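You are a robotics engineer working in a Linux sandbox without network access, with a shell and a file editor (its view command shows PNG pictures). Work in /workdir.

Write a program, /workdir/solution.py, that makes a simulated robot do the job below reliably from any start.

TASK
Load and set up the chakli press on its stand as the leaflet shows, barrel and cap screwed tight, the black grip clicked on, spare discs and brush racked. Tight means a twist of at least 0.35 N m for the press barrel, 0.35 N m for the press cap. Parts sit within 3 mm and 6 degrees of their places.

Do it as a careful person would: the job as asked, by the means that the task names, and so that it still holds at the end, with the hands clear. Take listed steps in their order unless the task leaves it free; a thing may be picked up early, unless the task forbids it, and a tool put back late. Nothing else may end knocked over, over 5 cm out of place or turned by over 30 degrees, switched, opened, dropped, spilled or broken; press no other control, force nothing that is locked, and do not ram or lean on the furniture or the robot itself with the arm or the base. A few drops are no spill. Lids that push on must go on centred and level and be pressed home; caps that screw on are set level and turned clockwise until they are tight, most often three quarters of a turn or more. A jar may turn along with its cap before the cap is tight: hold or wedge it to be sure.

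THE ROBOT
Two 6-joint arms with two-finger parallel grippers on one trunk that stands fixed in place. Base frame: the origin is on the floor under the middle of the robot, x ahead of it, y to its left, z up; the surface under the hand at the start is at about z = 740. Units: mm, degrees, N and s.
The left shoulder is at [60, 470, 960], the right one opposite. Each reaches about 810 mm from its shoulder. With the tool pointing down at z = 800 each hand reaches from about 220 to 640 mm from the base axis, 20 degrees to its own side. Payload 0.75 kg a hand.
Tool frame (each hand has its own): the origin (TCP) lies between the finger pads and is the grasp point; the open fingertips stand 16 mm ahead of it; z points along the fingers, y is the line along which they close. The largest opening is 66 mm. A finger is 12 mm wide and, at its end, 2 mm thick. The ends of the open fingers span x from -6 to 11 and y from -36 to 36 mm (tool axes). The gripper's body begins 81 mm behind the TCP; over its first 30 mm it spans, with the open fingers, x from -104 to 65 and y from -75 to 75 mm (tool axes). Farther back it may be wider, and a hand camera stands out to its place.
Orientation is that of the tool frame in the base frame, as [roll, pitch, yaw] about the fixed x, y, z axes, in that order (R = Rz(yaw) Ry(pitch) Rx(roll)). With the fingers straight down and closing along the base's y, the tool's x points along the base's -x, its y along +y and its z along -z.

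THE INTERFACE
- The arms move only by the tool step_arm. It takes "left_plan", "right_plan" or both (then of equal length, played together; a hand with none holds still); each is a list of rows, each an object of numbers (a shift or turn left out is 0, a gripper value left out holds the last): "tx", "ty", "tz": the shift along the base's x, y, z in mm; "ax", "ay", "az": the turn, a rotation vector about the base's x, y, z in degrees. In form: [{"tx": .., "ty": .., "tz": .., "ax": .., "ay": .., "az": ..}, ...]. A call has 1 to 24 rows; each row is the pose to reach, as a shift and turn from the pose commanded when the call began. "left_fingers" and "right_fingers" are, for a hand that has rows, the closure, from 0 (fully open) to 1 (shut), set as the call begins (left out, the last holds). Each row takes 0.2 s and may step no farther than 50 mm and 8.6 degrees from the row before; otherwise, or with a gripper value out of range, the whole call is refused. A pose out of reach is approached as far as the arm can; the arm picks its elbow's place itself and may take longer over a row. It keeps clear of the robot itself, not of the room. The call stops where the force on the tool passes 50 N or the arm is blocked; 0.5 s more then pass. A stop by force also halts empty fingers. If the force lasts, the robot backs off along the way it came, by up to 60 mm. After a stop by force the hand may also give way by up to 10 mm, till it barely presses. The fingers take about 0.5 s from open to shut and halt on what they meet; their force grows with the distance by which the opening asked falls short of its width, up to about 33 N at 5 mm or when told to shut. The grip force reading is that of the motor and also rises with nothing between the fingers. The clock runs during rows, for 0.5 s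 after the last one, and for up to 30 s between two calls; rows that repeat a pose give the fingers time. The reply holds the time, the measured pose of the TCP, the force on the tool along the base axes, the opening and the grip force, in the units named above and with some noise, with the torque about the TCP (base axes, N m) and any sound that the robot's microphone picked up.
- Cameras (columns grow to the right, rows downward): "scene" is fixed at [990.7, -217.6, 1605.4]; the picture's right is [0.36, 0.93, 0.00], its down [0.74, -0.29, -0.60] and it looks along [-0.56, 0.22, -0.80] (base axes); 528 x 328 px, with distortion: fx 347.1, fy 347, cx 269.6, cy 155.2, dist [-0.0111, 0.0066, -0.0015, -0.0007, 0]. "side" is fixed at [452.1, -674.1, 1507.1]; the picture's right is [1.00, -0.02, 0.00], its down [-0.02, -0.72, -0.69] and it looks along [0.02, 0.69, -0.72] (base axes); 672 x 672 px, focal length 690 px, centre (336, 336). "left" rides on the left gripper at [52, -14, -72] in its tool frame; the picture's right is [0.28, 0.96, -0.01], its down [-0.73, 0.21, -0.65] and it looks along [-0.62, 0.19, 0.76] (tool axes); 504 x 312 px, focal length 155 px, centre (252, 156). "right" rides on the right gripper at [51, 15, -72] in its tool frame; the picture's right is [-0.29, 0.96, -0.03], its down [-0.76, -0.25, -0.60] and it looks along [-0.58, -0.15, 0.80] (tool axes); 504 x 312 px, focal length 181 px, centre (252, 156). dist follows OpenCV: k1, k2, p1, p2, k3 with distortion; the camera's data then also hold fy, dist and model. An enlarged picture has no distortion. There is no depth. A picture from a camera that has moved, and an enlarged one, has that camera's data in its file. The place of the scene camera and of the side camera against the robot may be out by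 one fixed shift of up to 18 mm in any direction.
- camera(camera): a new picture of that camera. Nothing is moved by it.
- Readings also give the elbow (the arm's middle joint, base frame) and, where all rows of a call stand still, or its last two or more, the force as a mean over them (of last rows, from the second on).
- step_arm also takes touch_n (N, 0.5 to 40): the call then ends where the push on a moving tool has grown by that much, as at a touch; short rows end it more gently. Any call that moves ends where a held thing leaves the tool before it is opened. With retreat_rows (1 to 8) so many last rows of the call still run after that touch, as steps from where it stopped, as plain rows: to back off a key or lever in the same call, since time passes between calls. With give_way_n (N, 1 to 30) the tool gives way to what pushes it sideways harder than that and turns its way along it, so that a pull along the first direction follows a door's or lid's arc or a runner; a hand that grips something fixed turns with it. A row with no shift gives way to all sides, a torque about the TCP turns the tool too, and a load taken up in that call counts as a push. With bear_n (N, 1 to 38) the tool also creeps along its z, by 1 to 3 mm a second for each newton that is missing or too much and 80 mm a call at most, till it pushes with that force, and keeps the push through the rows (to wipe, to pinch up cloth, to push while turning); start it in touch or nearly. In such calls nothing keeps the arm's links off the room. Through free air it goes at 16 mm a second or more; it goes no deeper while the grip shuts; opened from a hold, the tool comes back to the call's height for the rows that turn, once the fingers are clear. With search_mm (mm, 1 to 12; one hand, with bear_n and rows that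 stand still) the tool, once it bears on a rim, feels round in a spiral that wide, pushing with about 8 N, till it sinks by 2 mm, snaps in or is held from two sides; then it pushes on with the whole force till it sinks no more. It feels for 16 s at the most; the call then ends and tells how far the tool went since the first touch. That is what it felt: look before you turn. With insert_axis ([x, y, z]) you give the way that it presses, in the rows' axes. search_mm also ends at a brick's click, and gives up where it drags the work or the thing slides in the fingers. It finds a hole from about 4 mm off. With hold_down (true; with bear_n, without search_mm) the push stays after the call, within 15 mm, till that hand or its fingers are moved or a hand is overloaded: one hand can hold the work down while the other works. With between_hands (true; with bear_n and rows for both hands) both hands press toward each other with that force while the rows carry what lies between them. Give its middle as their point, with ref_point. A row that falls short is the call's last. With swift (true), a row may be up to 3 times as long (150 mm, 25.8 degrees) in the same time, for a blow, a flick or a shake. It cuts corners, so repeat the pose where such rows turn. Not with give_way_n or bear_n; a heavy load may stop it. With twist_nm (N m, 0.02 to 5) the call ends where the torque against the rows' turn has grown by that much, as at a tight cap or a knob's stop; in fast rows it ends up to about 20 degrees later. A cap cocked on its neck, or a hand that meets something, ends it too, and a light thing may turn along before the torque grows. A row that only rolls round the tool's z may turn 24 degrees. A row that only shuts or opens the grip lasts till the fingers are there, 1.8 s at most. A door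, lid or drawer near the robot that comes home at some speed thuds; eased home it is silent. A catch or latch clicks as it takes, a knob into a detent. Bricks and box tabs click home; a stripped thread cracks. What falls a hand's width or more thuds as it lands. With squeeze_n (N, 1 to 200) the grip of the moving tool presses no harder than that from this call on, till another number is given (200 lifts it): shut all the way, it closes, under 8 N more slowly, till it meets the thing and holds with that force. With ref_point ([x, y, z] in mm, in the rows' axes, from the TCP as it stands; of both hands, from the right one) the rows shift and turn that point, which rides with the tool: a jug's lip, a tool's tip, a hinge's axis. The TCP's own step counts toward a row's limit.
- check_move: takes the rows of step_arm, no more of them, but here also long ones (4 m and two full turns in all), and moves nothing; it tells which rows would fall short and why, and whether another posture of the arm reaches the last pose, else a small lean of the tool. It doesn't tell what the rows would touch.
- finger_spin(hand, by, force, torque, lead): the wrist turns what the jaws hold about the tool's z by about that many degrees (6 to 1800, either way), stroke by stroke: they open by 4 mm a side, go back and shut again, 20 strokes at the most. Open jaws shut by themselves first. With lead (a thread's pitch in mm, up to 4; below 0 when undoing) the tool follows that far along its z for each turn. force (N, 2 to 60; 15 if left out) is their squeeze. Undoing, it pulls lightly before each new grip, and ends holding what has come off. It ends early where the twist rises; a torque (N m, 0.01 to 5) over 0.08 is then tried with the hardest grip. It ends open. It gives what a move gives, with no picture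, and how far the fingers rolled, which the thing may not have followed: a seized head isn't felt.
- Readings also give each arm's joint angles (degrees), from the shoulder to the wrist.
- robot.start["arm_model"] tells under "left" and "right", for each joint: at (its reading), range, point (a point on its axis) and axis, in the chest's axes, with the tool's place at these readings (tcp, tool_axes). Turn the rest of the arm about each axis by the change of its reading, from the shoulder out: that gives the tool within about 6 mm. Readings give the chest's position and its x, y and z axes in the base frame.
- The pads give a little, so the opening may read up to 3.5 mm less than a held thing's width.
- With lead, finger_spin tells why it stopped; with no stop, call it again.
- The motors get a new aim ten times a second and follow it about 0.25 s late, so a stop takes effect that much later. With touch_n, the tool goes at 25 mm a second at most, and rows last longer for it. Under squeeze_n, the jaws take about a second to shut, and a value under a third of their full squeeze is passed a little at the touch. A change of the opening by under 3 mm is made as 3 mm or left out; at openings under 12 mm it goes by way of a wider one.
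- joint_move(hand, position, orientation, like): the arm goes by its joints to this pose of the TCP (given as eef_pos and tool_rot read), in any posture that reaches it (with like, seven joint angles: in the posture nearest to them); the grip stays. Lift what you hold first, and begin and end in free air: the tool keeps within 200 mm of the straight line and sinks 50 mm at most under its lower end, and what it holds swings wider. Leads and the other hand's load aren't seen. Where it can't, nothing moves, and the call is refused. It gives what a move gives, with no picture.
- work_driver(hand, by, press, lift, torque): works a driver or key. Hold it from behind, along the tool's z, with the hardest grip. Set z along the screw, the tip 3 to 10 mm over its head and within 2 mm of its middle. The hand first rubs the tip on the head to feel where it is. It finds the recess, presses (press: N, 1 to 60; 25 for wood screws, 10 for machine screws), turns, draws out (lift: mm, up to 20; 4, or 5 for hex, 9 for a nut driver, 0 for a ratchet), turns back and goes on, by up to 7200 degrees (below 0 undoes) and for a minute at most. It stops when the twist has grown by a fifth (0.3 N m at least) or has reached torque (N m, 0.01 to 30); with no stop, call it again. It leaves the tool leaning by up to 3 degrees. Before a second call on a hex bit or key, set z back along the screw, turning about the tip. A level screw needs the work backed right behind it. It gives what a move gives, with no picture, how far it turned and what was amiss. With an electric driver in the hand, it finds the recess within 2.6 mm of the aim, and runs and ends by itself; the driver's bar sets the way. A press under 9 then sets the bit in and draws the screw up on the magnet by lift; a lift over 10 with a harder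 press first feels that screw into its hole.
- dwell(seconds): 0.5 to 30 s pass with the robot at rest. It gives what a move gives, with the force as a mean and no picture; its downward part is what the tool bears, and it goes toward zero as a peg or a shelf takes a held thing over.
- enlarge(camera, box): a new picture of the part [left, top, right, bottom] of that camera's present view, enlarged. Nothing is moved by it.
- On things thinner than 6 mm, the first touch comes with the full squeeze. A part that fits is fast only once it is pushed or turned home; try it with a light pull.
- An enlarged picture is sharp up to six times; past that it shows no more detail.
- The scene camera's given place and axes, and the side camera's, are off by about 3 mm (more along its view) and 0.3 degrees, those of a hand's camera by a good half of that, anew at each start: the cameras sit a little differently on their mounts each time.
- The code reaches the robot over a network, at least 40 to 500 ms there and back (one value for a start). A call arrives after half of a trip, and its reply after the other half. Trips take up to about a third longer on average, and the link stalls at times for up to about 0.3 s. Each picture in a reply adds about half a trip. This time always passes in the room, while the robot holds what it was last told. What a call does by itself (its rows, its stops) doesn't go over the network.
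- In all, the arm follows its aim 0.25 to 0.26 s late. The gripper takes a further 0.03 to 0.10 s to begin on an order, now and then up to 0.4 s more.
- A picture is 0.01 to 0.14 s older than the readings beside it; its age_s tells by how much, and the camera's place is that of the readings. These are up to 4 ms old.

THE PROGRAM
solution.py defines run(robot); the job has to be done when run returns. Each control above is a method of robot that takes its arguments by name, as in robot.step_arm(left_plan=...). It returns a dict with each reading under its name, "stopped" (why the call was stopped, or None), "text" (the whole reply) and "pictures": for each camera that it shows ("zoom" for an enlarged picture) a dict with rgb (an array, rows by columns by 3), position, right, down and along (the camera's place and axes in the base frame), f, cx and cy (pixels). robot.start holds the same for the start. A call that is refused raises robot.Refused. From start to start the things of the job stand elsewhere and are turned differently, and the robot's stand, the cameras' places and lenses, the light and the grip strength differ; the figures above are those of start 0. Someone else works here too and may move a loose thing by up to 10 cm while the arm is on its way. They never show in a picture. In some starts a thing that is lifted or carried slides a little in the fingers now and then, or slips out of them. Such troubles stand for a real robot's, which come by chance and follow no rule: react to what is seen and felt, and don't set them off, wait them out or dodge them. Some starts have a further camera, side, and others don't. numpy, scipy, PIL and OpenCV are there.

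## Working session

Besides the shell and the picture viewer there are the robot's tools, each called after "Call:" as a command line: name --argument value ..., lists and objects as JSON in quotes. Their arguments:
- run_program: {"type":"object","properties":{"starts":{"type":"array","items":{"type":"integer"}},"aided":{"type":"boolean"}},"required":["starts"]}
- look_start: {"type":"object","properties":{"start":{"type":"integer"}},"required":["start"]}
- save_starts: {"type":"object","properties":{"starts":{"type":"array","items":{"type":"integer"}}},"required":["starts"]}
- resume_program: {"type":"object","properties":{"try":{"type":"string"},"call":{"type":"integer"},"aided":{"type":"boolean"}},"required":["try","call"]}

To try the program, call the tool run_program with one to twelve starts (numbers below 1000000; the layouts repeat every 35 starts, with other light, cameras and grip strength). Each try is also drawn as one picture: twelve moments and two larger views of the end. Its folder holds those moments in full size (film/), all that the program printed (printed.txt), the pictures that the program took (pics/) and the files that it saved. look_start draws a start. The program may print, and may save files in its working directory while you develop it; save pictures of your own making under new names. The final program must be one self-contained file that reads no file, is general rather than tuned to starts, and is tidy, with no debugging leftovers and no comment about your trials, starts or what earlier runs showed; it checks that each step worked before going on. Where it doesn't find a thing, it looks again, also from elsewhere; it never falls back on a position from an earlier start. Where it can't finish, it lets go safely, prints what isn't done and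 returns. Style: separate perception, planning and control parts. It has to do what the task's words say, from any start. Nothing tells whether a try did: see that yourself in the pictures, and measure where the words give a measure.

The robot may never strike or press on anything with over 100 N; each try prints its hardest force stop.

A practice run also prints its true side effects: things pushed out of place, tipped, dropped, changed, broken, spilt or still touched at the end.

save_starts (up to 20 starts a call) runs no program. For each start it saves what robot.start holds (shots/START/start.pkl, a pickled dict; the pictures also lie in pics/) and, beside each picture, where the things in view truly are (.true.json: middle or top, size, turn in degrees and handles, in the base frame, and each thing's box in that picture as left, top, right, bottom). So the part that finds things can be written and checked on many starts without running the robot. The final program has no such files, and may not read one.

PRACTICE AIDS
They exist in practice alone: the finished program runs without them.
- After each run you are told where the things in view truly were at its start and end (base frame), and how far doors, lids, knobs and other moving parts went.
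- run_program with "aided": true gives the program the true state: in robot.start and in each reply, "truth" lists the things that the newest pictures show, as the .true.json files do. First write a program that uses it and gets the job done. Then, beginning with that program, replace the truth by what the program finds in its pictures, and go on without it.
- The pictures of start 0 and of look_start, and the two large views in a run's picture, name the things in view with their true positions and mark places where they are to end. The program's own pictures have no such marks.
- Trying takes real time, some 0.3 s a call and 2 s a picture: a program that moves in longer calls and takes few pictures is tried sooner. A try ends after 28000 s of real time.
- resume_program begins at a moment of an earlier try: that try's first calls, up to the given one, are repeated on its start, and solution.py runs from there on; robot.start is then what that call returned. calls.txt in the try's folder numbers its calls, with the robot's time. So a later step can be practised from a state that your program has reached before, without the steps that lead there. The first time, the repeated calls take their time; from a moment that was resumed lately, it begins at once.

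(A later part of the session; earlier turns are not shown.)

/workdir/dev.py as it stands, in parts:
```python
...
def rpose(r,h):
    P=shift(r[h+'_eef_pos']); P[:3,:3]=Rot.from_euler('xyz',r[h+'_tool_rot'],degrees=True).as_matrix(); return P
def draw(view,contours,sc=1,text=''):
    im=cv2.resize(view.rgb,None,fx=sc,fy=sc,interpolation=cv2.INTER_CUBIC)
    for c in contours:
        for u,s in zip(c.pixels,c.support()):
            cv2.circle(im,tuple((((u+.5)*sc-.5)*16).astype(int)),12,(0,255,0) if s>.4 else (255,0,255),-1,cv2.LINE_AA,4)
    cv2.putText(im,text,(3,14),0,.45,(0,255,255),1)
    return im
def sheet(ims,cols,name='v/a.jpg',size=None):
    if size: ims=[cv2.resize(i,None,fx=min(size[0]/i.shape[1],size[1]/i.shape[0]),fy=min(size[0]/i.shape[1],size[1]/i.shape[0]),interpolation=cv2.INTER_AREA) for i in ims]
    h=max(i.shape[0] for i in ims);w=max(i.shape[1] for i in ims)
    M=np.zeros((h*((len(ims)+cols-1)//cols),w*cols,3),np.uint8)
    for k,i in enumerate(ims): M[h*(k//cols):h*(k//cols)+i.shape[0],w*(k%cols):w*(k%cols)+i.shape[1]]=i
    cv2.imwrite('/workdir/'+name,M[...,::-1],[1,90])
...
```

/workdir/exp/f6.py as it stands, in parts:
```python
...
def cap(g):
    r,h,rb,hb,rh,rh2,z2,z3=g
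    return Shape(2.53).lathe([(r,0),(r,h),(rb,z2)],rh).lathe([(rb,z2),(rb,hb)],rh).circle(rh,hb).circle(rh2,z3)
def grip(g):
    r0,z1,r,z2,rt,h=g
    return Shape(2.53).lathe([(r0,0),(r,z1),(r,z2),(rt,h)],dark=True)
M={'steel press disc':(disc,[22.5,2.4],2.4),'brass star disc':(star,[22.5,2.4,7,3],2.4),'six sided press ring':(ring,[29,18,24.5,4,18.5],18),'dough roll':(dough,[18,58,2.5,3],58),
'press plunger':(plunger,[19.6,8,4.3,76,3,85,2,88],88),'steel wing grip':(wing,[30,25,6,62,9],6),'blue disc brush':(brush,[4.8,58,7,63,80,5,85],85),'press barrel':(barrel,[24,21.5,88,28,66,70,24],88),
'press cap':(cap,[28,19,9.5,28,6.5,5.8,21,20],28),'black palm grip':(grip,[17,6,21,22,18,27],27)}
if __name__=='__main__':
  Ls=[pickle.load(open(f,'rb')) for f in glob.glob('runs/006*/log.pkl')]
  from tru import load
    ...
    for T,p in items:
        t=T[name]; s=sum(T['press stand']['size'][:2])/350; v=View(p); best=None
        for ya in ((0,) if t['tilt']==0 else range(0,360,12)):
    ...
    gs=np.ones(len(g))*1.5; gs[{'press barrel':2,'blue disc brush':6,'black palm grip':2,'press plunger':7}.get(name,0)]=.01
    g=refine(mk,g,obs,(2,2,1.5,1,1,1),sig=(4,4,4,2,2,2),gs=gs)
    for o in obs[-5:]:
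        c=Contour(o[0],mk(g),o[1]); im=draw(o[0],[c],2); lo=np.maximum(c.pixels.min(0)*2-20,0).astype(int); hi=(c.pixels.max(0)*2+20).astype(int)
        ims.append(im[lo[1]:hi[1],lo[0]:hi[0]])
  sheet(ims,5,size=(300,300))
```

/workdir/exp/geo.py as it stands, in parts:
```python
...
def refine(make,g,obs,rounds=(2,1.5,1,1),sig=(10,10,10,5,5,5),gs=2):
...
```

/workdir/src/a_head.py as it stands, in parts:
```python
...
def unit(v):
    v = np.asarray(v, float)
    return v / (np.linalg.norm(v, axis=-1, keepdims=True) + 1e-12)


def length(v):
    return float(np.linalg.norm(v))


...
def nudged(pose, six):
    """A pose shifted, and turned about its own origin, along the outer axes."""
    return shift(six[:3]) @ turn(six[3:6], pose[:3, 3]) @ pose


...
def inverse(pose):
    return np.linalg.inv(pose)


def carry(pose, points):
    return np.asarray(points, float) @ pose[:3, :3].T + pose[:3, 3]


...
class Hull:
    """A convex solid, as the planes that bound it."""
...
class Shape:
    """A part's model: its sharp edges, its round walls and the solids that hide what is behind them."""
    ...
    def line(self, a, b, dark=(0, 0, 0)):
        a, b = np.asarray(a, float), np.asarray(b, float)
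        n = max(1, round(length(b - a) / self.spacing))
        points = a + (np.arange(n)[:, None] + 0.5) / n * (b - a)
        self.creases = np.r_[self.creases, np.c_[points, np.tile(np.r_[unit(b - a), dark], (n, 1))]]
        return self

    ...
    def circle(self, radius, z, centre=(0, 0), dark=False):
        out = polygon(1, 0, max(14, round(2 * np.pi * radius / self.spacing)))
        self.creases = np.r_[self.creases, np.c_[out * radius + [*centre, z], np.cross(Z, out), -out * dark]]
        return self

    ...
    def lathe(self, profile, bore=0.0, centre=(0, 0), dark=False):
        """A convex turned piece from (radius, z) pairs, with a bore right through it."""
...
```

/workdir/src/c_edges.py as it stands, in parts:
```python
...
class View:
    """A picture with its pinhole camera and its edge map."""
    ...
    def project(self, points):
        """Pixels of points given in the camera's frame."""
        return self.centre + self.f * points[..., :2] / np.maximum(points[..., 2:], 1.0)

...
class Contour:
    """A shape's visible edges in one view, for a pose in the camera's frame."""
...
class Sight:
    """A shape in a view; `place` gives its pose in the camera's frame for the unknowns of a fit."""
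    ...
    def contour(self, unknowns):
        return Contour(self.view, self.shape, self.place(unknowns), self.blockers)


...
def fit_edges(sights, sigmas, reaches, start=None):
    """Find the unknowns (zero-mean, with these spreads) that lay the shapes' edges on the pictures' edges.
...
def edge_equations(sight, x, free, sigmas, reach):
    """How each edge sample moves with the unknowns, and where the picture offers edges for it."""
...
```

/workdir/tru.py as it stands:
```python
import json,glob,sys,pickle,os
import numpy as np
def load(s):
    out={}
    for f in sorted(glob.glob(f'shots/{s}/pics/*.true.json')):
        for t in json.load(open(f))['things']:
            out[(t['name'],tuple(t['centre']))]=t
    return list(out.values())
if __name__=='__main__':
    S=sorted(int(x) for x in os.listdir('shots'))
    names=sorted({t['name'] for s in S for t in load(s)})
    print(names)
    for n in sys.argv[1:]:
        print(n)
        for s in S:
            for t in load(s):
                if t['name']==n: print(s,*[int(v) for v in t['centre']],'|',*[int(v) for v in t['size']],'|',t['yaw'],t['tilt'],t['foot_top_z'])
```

View /workdir/v/a.jpg

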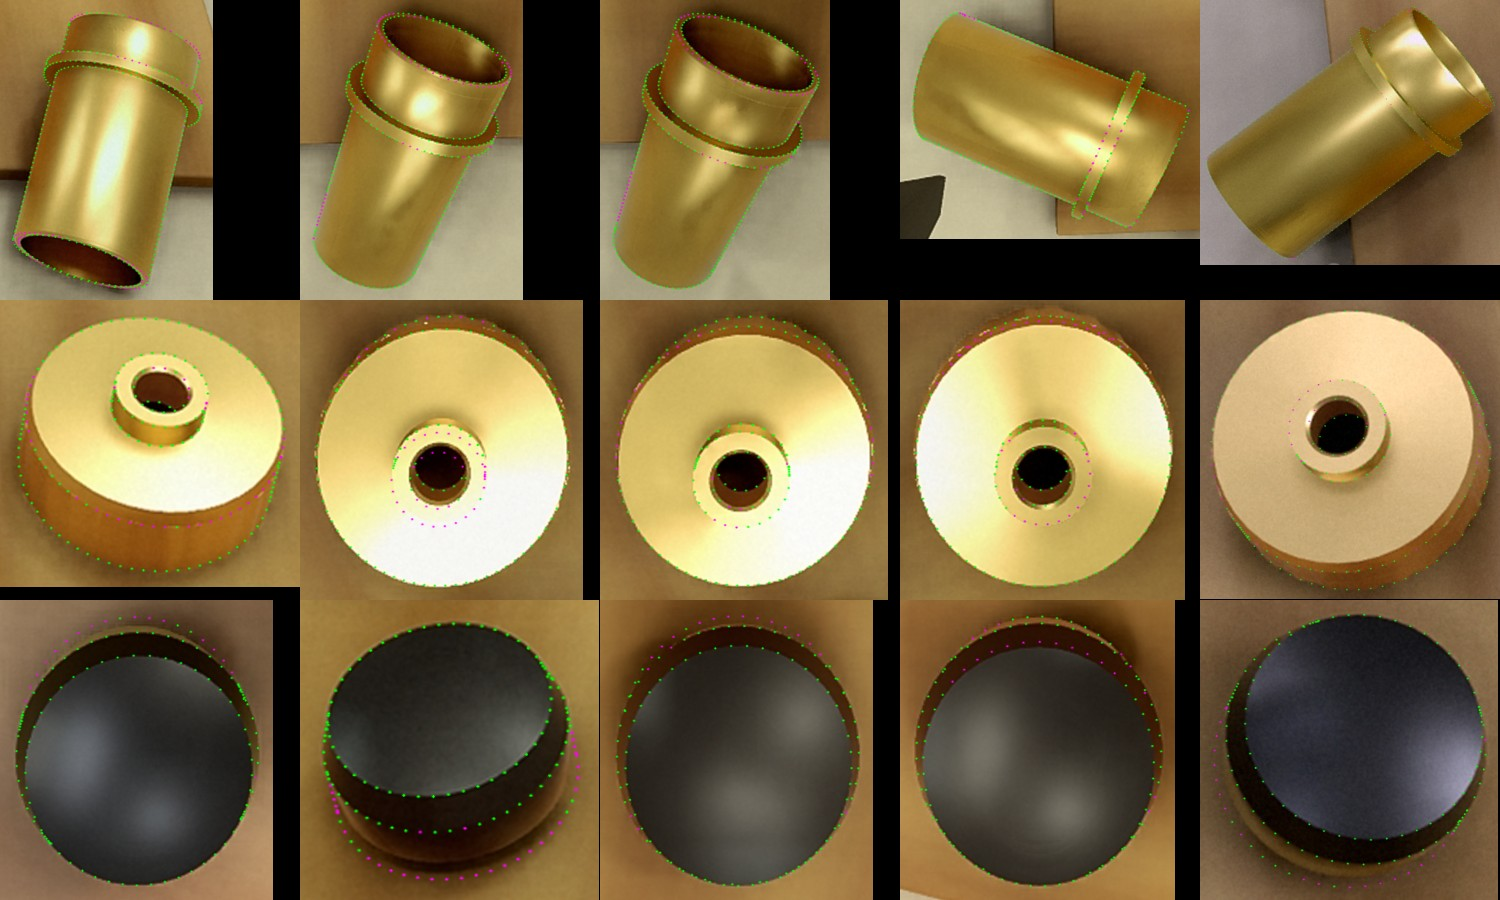

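```bash
cd /workdir && python - <<'E'
s=open('exp/f6.py').read()
s=s.replace("""    r,h,rb,hb,rh,rh2,z2,z3=g
    return Shape(2.53).lathe([(r,0),(r,h),(rb,z2)],rh)""",
"""    r,h,rb,hb,rh,rh2,z2,z3,rt,zt=g
    return Shape(2.53).lathe([(r,0),(r,h),(rt,zt),(rb,z2)],rh)""")
s=s.replace("[28,19,9.5,28,6.5,5.8,21,20]","[28,17,9.5,28,6,5.6,22,17,26.5,20.5]")
s=s.replace("""    r0,z1,r,z2,rt,h=g
    return Shape(2.53).lathe([(r0,0),(r,z1),(r,z2),(rt,h)],dark=True)""","""    r0,z1,r,z2,rt,h,r1=g
    return Shape(2.53).lathe([(r0,0),(r1,z1),(r,z2),(rt,h)])""")
s=s.replace("[17,6,21,22,18,27]","[12,7,21,16,19,23,19.5]")
s=s.replace("    g=refine(","    if 'cap' in name: gs[3]=.01\n    g=refine(").replace("(2,2,1.5,1,1,1)","(2,2,1.5,1.5,1,1,1,1,1)").replace("obs[-5:]","obs[-6:]").replace("sheet(ims,5,size=(300,300))","sheet(ims,6,size=(280,280))")
open('exp/f6.py','w').write(s)
E
cd /workdir && time python exp/f6.py cap palm
```

```text
press cap 10 [0, 0, 0, 0, 0, 0, 0, 0, 0, 0] [28.   15.5   9.95 28.    6.21  5.58 20.81 16.74 27.01 19.8 ] 0.736
black palm grip 10 [0, 0, 0, 0, 0, 0, 0, 0, 0, 0] [11.88  4.88 21.   16.8  19.15 24.12 18.19] 0.863
real	0m4.368s
user	0m4.125s
sys	0m0.256s
```

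View /workdir/v/a.jpg

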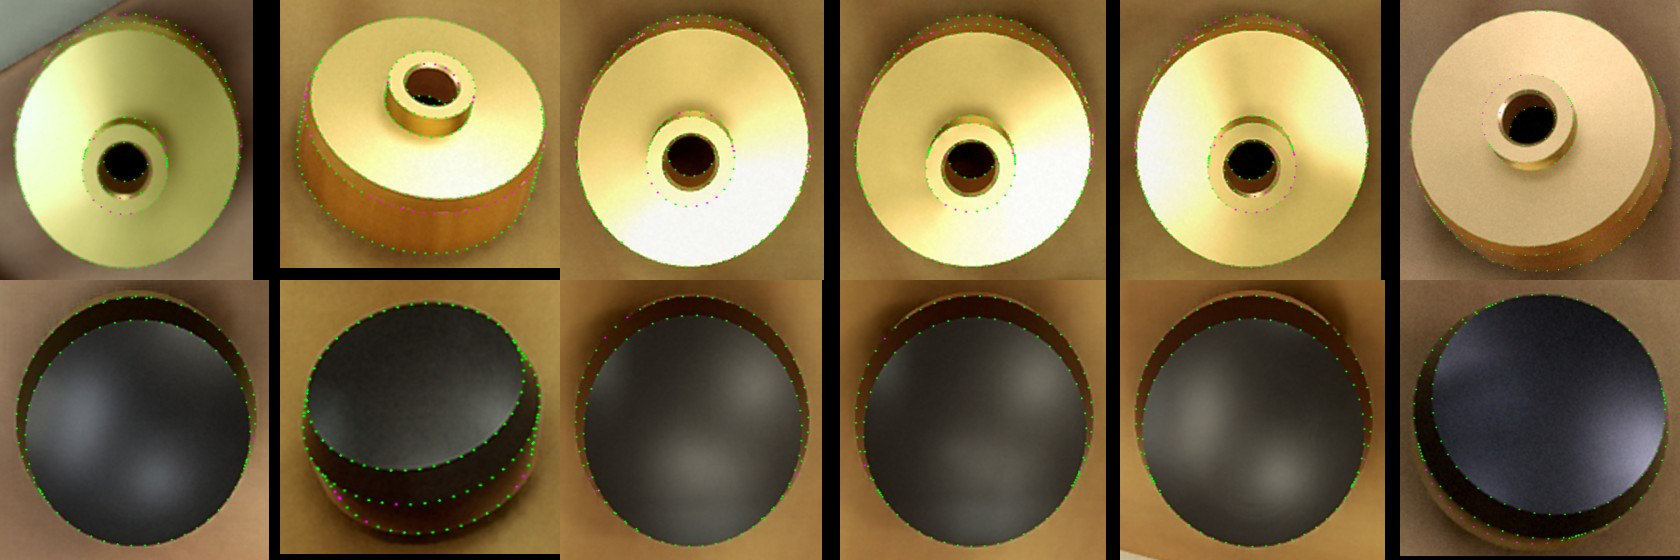

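```bash
cd /workdir
cat > /tmp/m.py <<'E'
import sys; sys.path.insert(0,'/workdir')
from dev import *
ims=[]
L=pickle.load(open(f'runs/006_start20/log.pkl','rb'))
for n,k,r in L:
    if 'left_eef_pos' in r: last=r
    if r.get('tag')=='fingers':
        p=list(r['pictures'].values())[0]; ims.append((255*(p['rgb']/255)**.6).astype(np.uint8)); print(k,last[k['camera']+'_finger_gap'],p['f'],p['cx'],p['cy'])
sheet(ims[0:6:2]+ims[1:6:2]+ims[6::2]+ims[7::2],3)
E
python /tmp/m.py
```

```text
{'camera': 'left'} 66.0 168.9 252.0 156.0
{'camera': 'left', 'box': [126, 78, 378, 234]} 66.0 337.7 252.0 156.0
{'camera': 'left'} 33.0 168.9 252.0 156.0
{'camera': 'left', 'box': [126, 78, 378, 234]} 33.0 337.7 252.0 156.0
{'camera': 'left'} 0.0 168.9 252.0 156.0
{'camera': 'left', 'box': [126, 78, 378, 234]} 0.0 337.7 252.0 156.0
{'camera': 'right'} 66.0 168.1 252.0 156.0
{'camera': 'right', 'box': [126, 78, 378, 234]} 66.0 336.1 252.0 156.0
{'camera': 'right'} 33.0 168.1 252.0 156.0
{'camera': 'right', 'box': [126, 78, 378, 234]} 33.0 336.1 252.0 156.0
{'camera': 'right'} 0.0 168.1 252.0 156.0
{'camera': 'right', 'box': [126, 78, 378, 234]} 0.0 336.1 252.0 156.0
```

View /workdir/v/a.jpg

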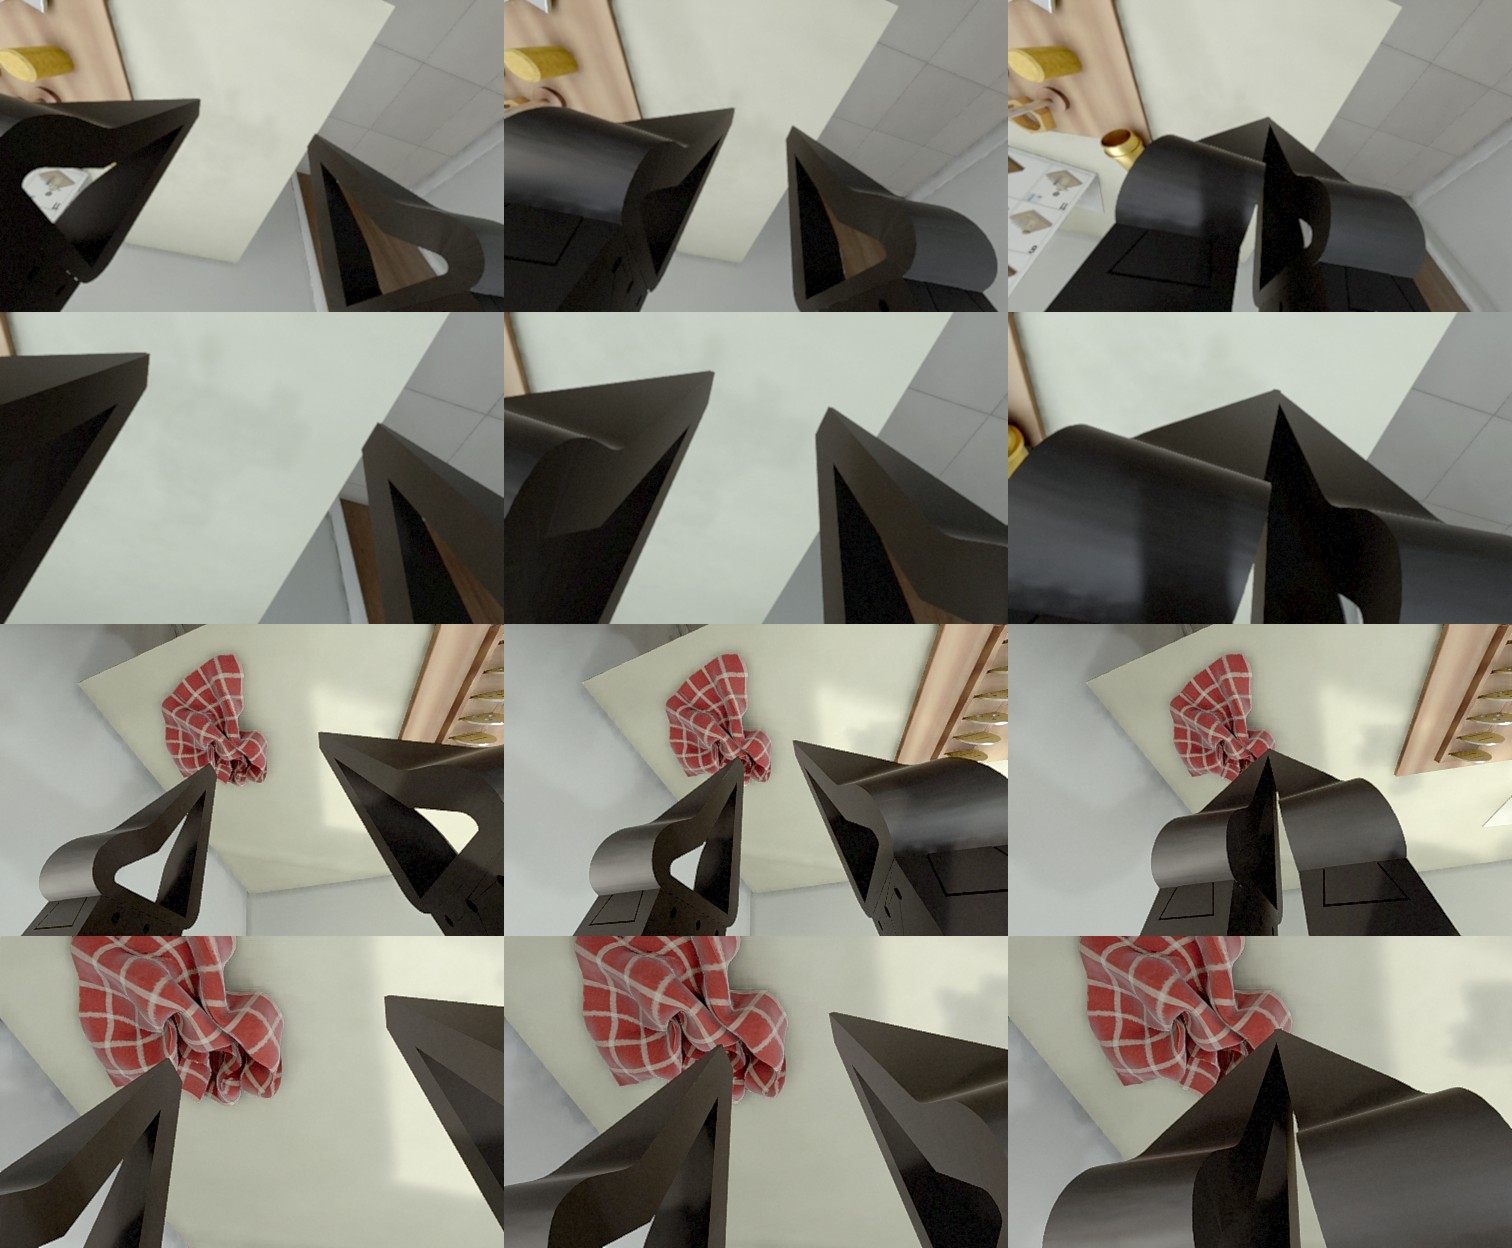

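```bash
cd /workdir && cat > /tmp/m.py <<'E'
import sys; sys.path.insert(0,'/workdir')
from dev import *
L=pickle.load(open(f'runs/006_start20/log.pkl','rb')); V=[]
for n,k,r in L:
    if 'left_eef_pos' in r: last=r
    if r.get('tag')=='fingers':
        v=View(list(r['pictures'].values())[0]); v.m=inverse(rpose(last,k['camera']))@v.pose; v.g=last[k['camera']+'_finger_gap']; V.append(v)
V=V[0:6:2]+V[1:6:2]+V[6::2]+V[7::2]
print(V[0].m[:3,3],V[6].m[:3,3])
def tri(name,*obs):
    A=np.zeros((3,3));b=np.zeros(3);R=[]
    for s,x,y in obs:
        v=V[y//312*3+x//504]; d=v.m[:3,:3]@unit(np.r_[(np.array([x%504,y%312])-v.centre)/v.f,1]); o=v.m[:3,3]*[1,s,1]-[0,v.g/2,0]; d=d*[1,s,1]
        M=np.eye(3)-np.outer(d,d);A+=M;b+=M@o;R.append((M,o))
    p=np.linalg.solve(A,b);print(name,p,np.array([length(M@(p-o)) for M,o in R]))
tri('tipfront',(-1,149,354),(-1,714,372),(-1,1278,390),(1,379,423),(1,829,407))
tri('tipback',(-1,147,385),(-1,709,402),(1,363,452),(1,816,436))
tri('tipfrontR',(1,385,996),(1,833,1012),(1,1277,1029),(-1,724,1046),(-1,171,1060))
tri('apex',(1,388,480),(1,833,462),(1,1279,405))
tri('knee',(1,947,533),(1,1332,503))
tri('base',(-1,100,270),(-1,665,280),(1,331,305),(1,795,295))
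tri('holebase',(1,346,305),(1,806,298),(1,1262,290),(-1,86,265))
tri('bulge inner',(1,484,265),(1,916,240),(1,1330,218))
tri('bulge outer',(1,996,265),(1,1425,240),(-1,1116,205))
tri('knee outer',(1,420,203),(1,878,190),(1,1345,178))
tri('bulge outerR',(-1,40,875),(-1,590,868),(-1,1152,860),(1,1405,840))
E
python /tmp/m.py
python - <<'E'
import sys; sys.path.insert(0,'/workdir')
from dev import *
ims=[]
for s in range(0,24):
    if s==16: continue
    st=pickle.load(open(f'/workdir/shots/{s}/start.pkl','rb'))
    v=View(st['pictures']['side'])
    for h in ('left','right'):
        P=rpose(st,h); p=carry(inverse(v.pose),carry(P,[0,0,-70])); u=v.project(p).astype(int); r=int(130*v.f/p[2])
        if (u>r).all() and (u<672-r).all() and r>120: ims.append((255*(v.rgb[u[1]-r:u[1]+r,u[0]-r:u[0]+r]/255)**.5).astype(np.uint8))
print(len(ims)); sheet(ims[:8],4,size=(380,380))
E
```

```text
[ 45.23 -10.58 -69.94] [ 52.81  11.28 -73.62]
tipfront [ 7.95 -0.57 14.12] [0.55 0.18 0.08 0.21 0.34]
tipback [-0.32 -1.22 12.07] [0.93 0.64 0.91 0.62]
tipfrontR [ 4.71  1.07 20.23] [1.07 1.33 0.92 1.27 0.71]
apex [  9.66  -2.69 -10.23] [3.53 2.53 5.73]
knee [ 19.35   4.44 -39.2 ] [0.07 0.07]
base [-22.48   5.06 -53.41] [0.62 0.57 0.63 0.97]
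holebase [-19.03   7.92 -53.77] [0.1  0.1  0.2  0.37]
bulge inner [ 24.35   6.07 -54.82] [1.1  0.52 0.62]
bulge outer [ 24.35  23.02 -56.34] [0.64 1.73 2.25]
knee outer [ 13.52  24.73 -29.39] [0.72 1.13 0.82]
bulge outerR [ 23.81  25.27 -55.51] [1.26 1.04 1.   2.93]
7
```

View /workdir/v/a.jpg

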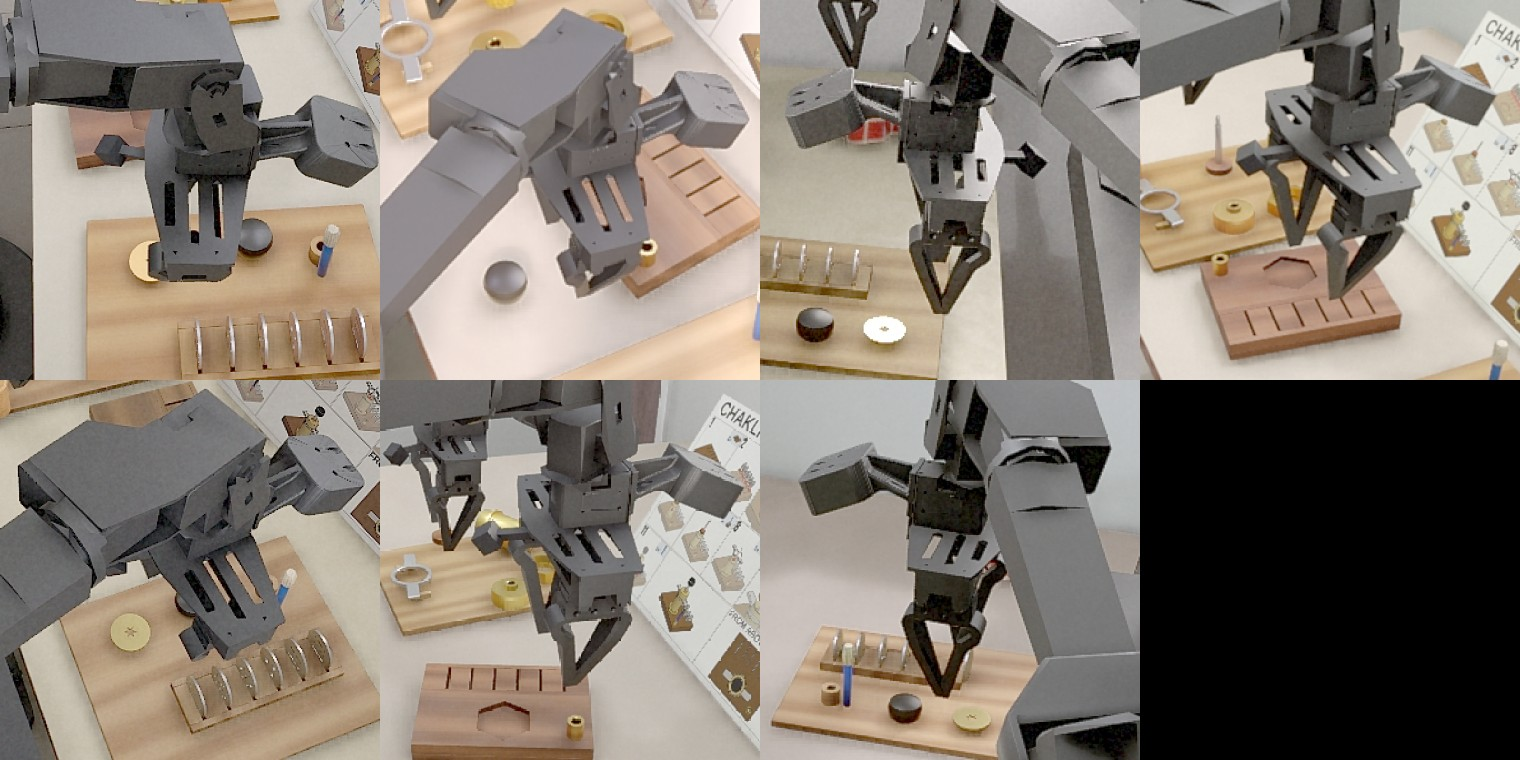

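```bash
cd /workdir && cat > exp/f7.py <<'E'
from geo import *
def fingers(g,gap):
    xa,xb,zt,t,y0,bx,by,kx,ky,kiy,cx,cz,cr,cy=g
    s=Shape(1.53)
    for side in (1,-1):
        m=lambda *p:np.array([[x,side*(y+gap/2),z] for x,y,z in p])
        A,A2,B,B2,C,K,K2=m((xa,y0,zt),(xa,y0+t,zt),(xb,y0,zt),(xb,y0+t,zt),(bx,by,-50),(kx,kiy,-35),(kx,ky,-35))
        mid=m((2,10,-30))[0]
        s.spacing=1.53
        for a,b in ((A2,K2),(A,B),(B,C),(A,A2)):
            d=mid-a; d-=unit(b-a)*(d@unit(b-a)); s.line(a,b,unit(d)*0)
        s.solids.append((Hull([A,A2,B,B2,C,K,K2],m((bx,ky,-50))),None))
        ang=np.radians(np.arange(-60,61,15)); arc=[(cx+cr*np.cos(a),cy,cz+cr*np.sin(a)) for a in ang]
        P=m(*arc)
        for a,b in zip(P[3:],P[4:]): s.line(a,b)
        s.solids.append((Hull(P,m(*[(x,6,z) for x,y,z in arc]),m((0,6,-55),(0,cy,-55))),None))
    return s
O=[]
for s in range(39):
    if s==16: continue
    st=pickle.load(open(f'shots/{s}/start.pkl','rb'))
    for h in ('left','right'):
        v=View(st['pictures'][h]); O.append([v,inverse(rpose(st,h))@v.pose,66,np.zeros(6)])
for f in glob.glob('runs/006*/log.pkl'):
  for n,k,r in pickle.load(open(f,'rb')):
    if 'left_eef_pos' in r: last=r
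    if r.get('tag')=='fingers':
        v=View(list(r['pictures'].values())[0]); O.append([v,inverse(rpose(last,k['camera']))@v.pose,last[k['camera']+'_finger_gap'],np.zeros(6)])
print(np.array([o[1][:3,3] for o in O[:76:2]]).std(0),np.array([o[1][:3,3] for o in O[:76:2]]).mean(0),min(o[0].f for o in O[:76]),max(o[0].f for o in O[:76]))
g=np.array([7,-3,16,1.2,0,-22,5,16,24,4,8,-55,16,24.]); gi=g.copy(); gs=np.ones(len(g))*5; sig=np.array([1.7]*3+[.2]*3)
for reach in (6,5,4,3,3,2,2,1.5,1.5,1):
    H=np.diag(gs**-2.); b=H@(gi-g); sc=[]
    SH={gap:[fingers(g+.02*e,gap) for e in np.r_[[0*g],np.eye(len(g))]] for gap in {o[2] for o in O}}
    for o in O:
        v,M,gap,x=o; sh,*pert=SH[gap]
        sight=Sight(v,sh,lambda x:inverse(nudged(M,x)))
        f=fit_edges([sight],sig,[reach,reach],x); o[3]=x=f.unknowns; sc.append(f.score); P=sight.place(x)
        c=sight.contour(x); J,off,bel,wide,nar=edge_equations(sight,x,np.arange(6),sig,reach)
        G=[]
        for p in pert:
            q=p.creases[:,:3]; d,i=cKDTree(q).query(c.points)
            G.append(((v.project(carry(P,q[i]))-c.pixels)*c.normals).sum(1)/.02*(d<.1))
        J=np.c_[np.array(G).T,J]; s=max(1,reach*c.px_per_mm/3)
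        w=bel*np.exp(-.5*(off/s)**2); w/=(w.sum(1,keepdims=True)+.25)*s*s
        A=J.T@(J*w.sum(1)[:,None]); r=J.T@(w*off).sum(1); n=len(g)
        A[n:,n:]+=np.diag(sig**-2); r[n:]-=x/sig**2
        K=A[:n,n:]@np.linalg.inv(A[n:,n:]); H+=A[:n,:n]-K@A[n:,:n]; b+=r[:n]-K@r[n:]
    g+=np.linalg.solve(H,b); print(g,np.mean(sc).round(2),np.mean([o[3] for o in O],0))
print(np.std([o[3] for o in O],0))
sheet([draw(o[0],[Contour(o[0],fingers(g,o[2]),inverse(nudged(o[1],o[3])))]) for o in O[:3]+O[-6:]],3)
E
time python exp/f7.py
```

```text
[3.58 3.03 1.76] [ 49.77 -10.78 -70.69] 153.1 194.3
[  8.36  -0.62  16.61   0.98  -0.1  -23.45   5.97  18.14  24.35   4.     7.2  -54.32  18.44  24.29] 0.69 [-1.44 -0.86 -1.63  0.    0.05  0.02]
[  8.35  -0.91  16.52   0.9   -0.02 -24.25   6.16  18.45  23.98   4.     4.89 -54.52  20.83  24.32] 0.84 [ 0.1  -0.87 -0.65  0.01  0.04  0.01]
[  8.3   -1.27  16.57   1.     0.09 -24.57   6.27  18.57  23.93   4.     3.26 -54.62  22.42  24.54] 0.86 [-0.01 -0.87 -0.14  0.01  0.03  0.01]
[  8.59  -1.05  15.72   1.13  -0.09 -24.28   6.15  18.76  23.38   4.     2.53 -55.05  23.22  24.44] 0.87 [-0.01 -0.87  0.08  0.    0.01  0.02]
[  8.71  -0.87  15.39   1.23  -0.21 -24.02   6.02  18.87  23.1    4.     1.96 -55.18  23.77  24.44] 0.88 [ 0.   -0.87  0.01  0.01  0.    0.02]
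[  8.97  -0.59  14.84   1.25  -0.38 -23.54   5.8   19.06  22.58   4.     1.95 -55.23  23.82  24.21] 0.88 [-0.01 -0.87  0.02  0.01  0.    0.02]
[  9.12  -0.4   14.52   1.27  -0.49 -23.27   5.68  19.13  22.39   4.     1.57 -55.34  24.18  24.17] 0.88 [-0.   -0.87  0.01  0.01  0.    0.02]
[  9.22  -0.26  14.28   1.31  -0.57 -23.11   5.6   19.19  22.23   4.     1.4  -55.33  24.32  24.12] 0.88 [ 0.   -0.87  0.    0.01  0.    0.02]
[  9.23  -0.24  14.25   1.32  -0.58 -23.08   5.59  19.2   22.21   4.     1.07 -55.33  24.61  24.1 ] 0.88 [ 0.   -0.87 -0.01  0.01  0.01  0.02]
[  9.26  -0.23  14.2    1.29  -0.59 -23.07   5.59  19.21  22.18   4.     0.85 -55.33  24.78  24.11] 0.88 [-0.   -0.87 -0.    0.01  0.01  0.01]
[1.14 0.95 1.66 0.07 0.06 0.15]
real	0m8.069s
user	0m7.552s
sys	0m0.368s
```

View /workdir/v/a.jpg

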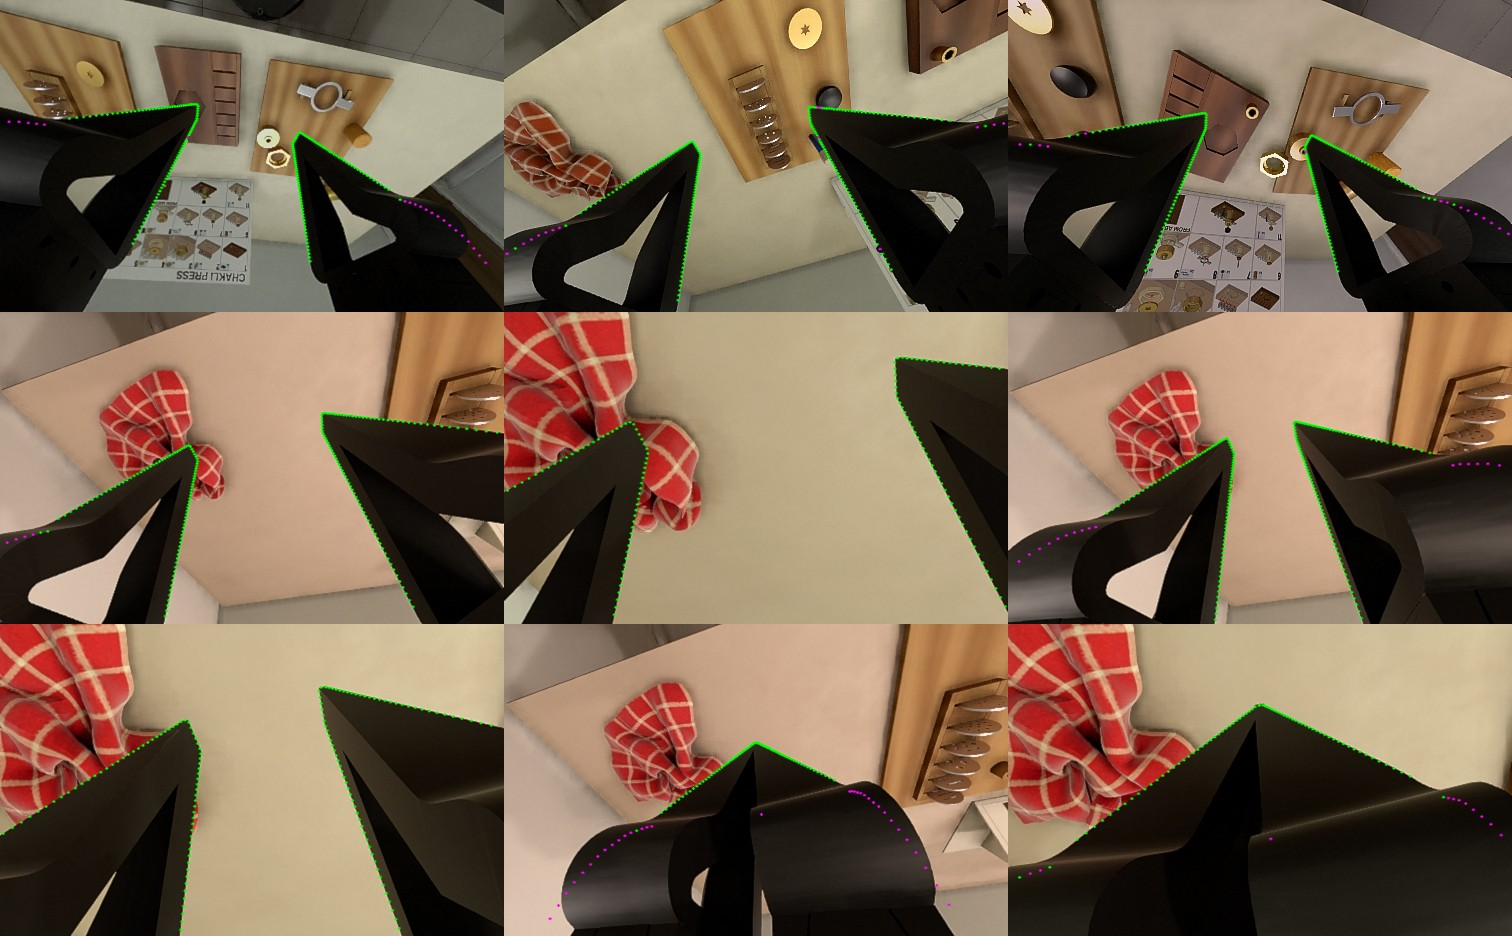

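```bash
cd /workdir && python - <<'E'
s=open('exp/f7.py').read()
s=s.replace("cx,cz,cr,cy=g","cx,cz,cr,cy,oy=g").replace("side*(y+gap/2),z]","side*(y+gap/2)+oy,z]")
s=s.replace("[7,-3,16,1.2,0,-22,5,16,24,4,8,-55,16,24.]); gi=g.copy(); gs=np.ones(len(g))*5;","[8.5,-1.1,16,1.1,0,-24.4,6.2,18.6,23.6,4,16,-52,11,24.,.87]); gi=g.copy(); gs=np.ones(len(g))*5; gs[2]=.001;")
s=s.replace("print(np.std([o[3] for o in O],0))","print(np.std([o[3] for o in O],0),np.mean([o[3] for o in O[:76:2]],0),np.mean([o[3] for o in O[1:76:2]],0)); print(np.array([o[3][:3] for o in O[76:]]).reshape(4,6,3)[:,1::2].reshape(4,9)); print([(s,O[2*(s-(s>16))][3],O[2*(s-(s>16))+1][3]) for s in (12,29,3)])")
s=s.replace("; print(g,np.mean(sc)","\nprint(g,np.mean(sc)").replace("O[:3]+O[-6:]","O[:1]+O[-4::2]")
open('exp/f7.py','w').write(s)
E
python exp/f7.py; python exp/f3.py | grep -v mount | awk 'NR%2==1'; python -c "
import pickle
print(pickle.load(open('/workdir/shots/3/start.pkl','rb'))['arm_model']['left'])"
```

```text
[3.58 3.03 1.76] [ 49.77 -10.78 -70.69] 153.1 194.3
[  8.76  -0.85  16.     1.21  -0.27 -24.02   5.93  19.14  23.     4.    17.14 -49.31  10.87  24.31   0.99] 0.93 [-0.01  0.01  0.5   0.    0.01 -0.01]
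[1.22 1.1  1.64 0.08 0.07 0.13] [-0.54 -0.24  0.61  0.02  0.01 -0.09] [ 0.07  0.47  0.36 -0.05 -0.    0.06]
[[ 1.87  0.57 -0.95  1.11  0.81  0.31  1.74  0.68 -0.02]
 [ 1.11  0.33 -0.12  0.62  0.26  0.8   1.2   0.06  0.6 ]
 [ 0.07  0.11  2.93  1.11 -2.78 -1.94  0.94 -2.72 -0.54]
 [-0.66  0.02  1.49 -0.79 -0.08  2.16 -0.21  0.03  1.87]]
[(12, array([-1.76,  0.32, -0.55, -0.02, -0.02, -0.15]), array([ 0.31,  1.46,  0.38, -0.14, -0.14,  0.09])), (29, array([-0.81,  0.16,  0.79, -0.03,  0.18, -0.12]), array([ 0.33,  0.52, -1.13, -0.05,  0.  ,  0.07])), (3, array([-0.12, -1.67,  1.28, -0.12, -0.01,  0.18]), array([-0.95,  0.15,  1.1 , -0.06, -0.13,  0.07]))]
12 r [-0.16  0.01  0.56  0.33 -0.97 -0.38] [ 0.78  0.97  0.33  0.13 -0.26 -0.01] [-0. -0. -0.  0.] res [0.42 0.41 0.3  0.09 0.11 0.08]
12 l [-0.99 -0.17  0.3   2.27  0.35  1.34] [-1.34 -0.15 -0.45  0.07 -0.01 -0.  ] [-0.  0.  0.  0.] res [0.19 0.21 0.19 0.08 0.08 0.04]
29 r [-0.52  0.1  -0.17  1.29  0.41  1.86] [ 0.75 -0.22 -3.1  -0.13 -0.15  0.02] [ 0.  0. -0. -0.] res [0.33 0.43 0.46 0.12 0.07 0.08]
29 l [-0.66  0.66 -0.3   1.16  1.25 -3.42] [-0.67 -1.14 -3.5  -0.14  0.07  0.03] [-0. -0. -0. -0.] res [0.64 0.95 0.33 0.19 0.22 0.09]
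t3 r [ 1.61  0.45 -0.37 -3.99 -0.49  4.34] [-0.95 -0.4  -0.01  0.24 -0.12  0.02] [-0. -0.  0.  0.] res [0.3  0.38 0.17 0.08 0.09 0.06]
t3 l [-1.22 -0.73  0.55  4.17 -0.98 -0.71] [ 0.15 -2.51  1.95 -0.1  -0.02  0.03] [ 0.  0.  0. -0.] res [0.3  0.42 0.57 0.15 0.11 0.08]
{'at': [56.98, 39.75, 0.01, 50.08, 0.11, 91.35, 56.67], 'range': [[-175.0, 175.0], [-104.0, 70.0], [0.0, 0.0], [2.0, 178.0], [-175.0, 175.0], [-105.0, 126.0], [-175.0, 175.0]], 'point': [[60.0, 470.0, -48.1], [60.0, 470.0, 0.0], [60.0, 470.0, 0.0], [189.5, 270.8, 192.6], [298.5, 103.1, 193.2], [352.9, 19.2, 193.5], [351.6, 20.9, 88.8]], 'axis': [[0.0, 0.0, -1.0], [0.8385, 0.5449, 0.0], [0.0, 0.0, 0.0], [0.8385, 0.5449, 0.0], [-0.5449, 0.8385, -0.003], [0.8385, 0.5449, -0.0019], [0.0128, -0.0162, 0.9998]], 'slides': [False, False, False, False, False, False, False], 'tcp': [350.5, 22.4, -6.2], 'tool_axes': [[-0.9999, 0.0045, 0.012], [0.0047, 0.9999, 0.0161], [-0.012, 0.0162, -0.9998]]}
```

View /workdir/v/a.jpg

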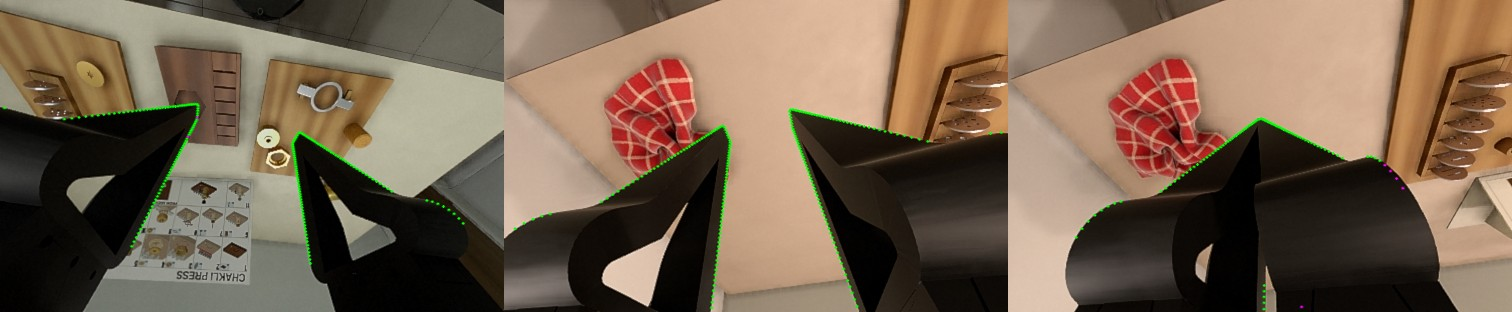

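```bash
cd /workdir
cat > /tmp/m.py <<'E'
import sys; sys.path.insert(0,'/workdir')
from dev import *
from tru import load
ims=[]
for s in range(35):
    if s==16: continue
    st=pickle.load(open(f'shots/{s}/start.pkl','rb')); T=load(s); t=[t for t in T if t['name']=='press stand'][0]
    k=4.; xs,ys=np.meshgrid(np.arange(900,180,-k),np.arange(620,-620,-k),indexing='ij'); P=np.stack([xs,ys,0*xs+t['foot_top_z'][0]+10],-1)
    R=[]
    for c in ('side','scene'):
        v=View(st['pictures'][c]); R.append(cv2.remap(v.rgb,v.project(carry(inverse(v.pose),P)).astype(np.float32),None,1))
    m=(cv2.blur(R[0].max(2),(5,5))<95)&(cv2.blur(R[1].max(2),(5,5))>95)
    im=np.where(m[...,None],R[1],R[0]).copy()
    for y in (470,-470): cv2.circle(im,(int((620-y)/k),int(840/k)),int(570/k),(0,255,0),1)
    cv2.putText(im,str(s),(3,14),0,.5,(0,255,255),1); ims.append(im)
sheet(ims,6)
E
python /tmp/m.py
```

```text
(no output)
```

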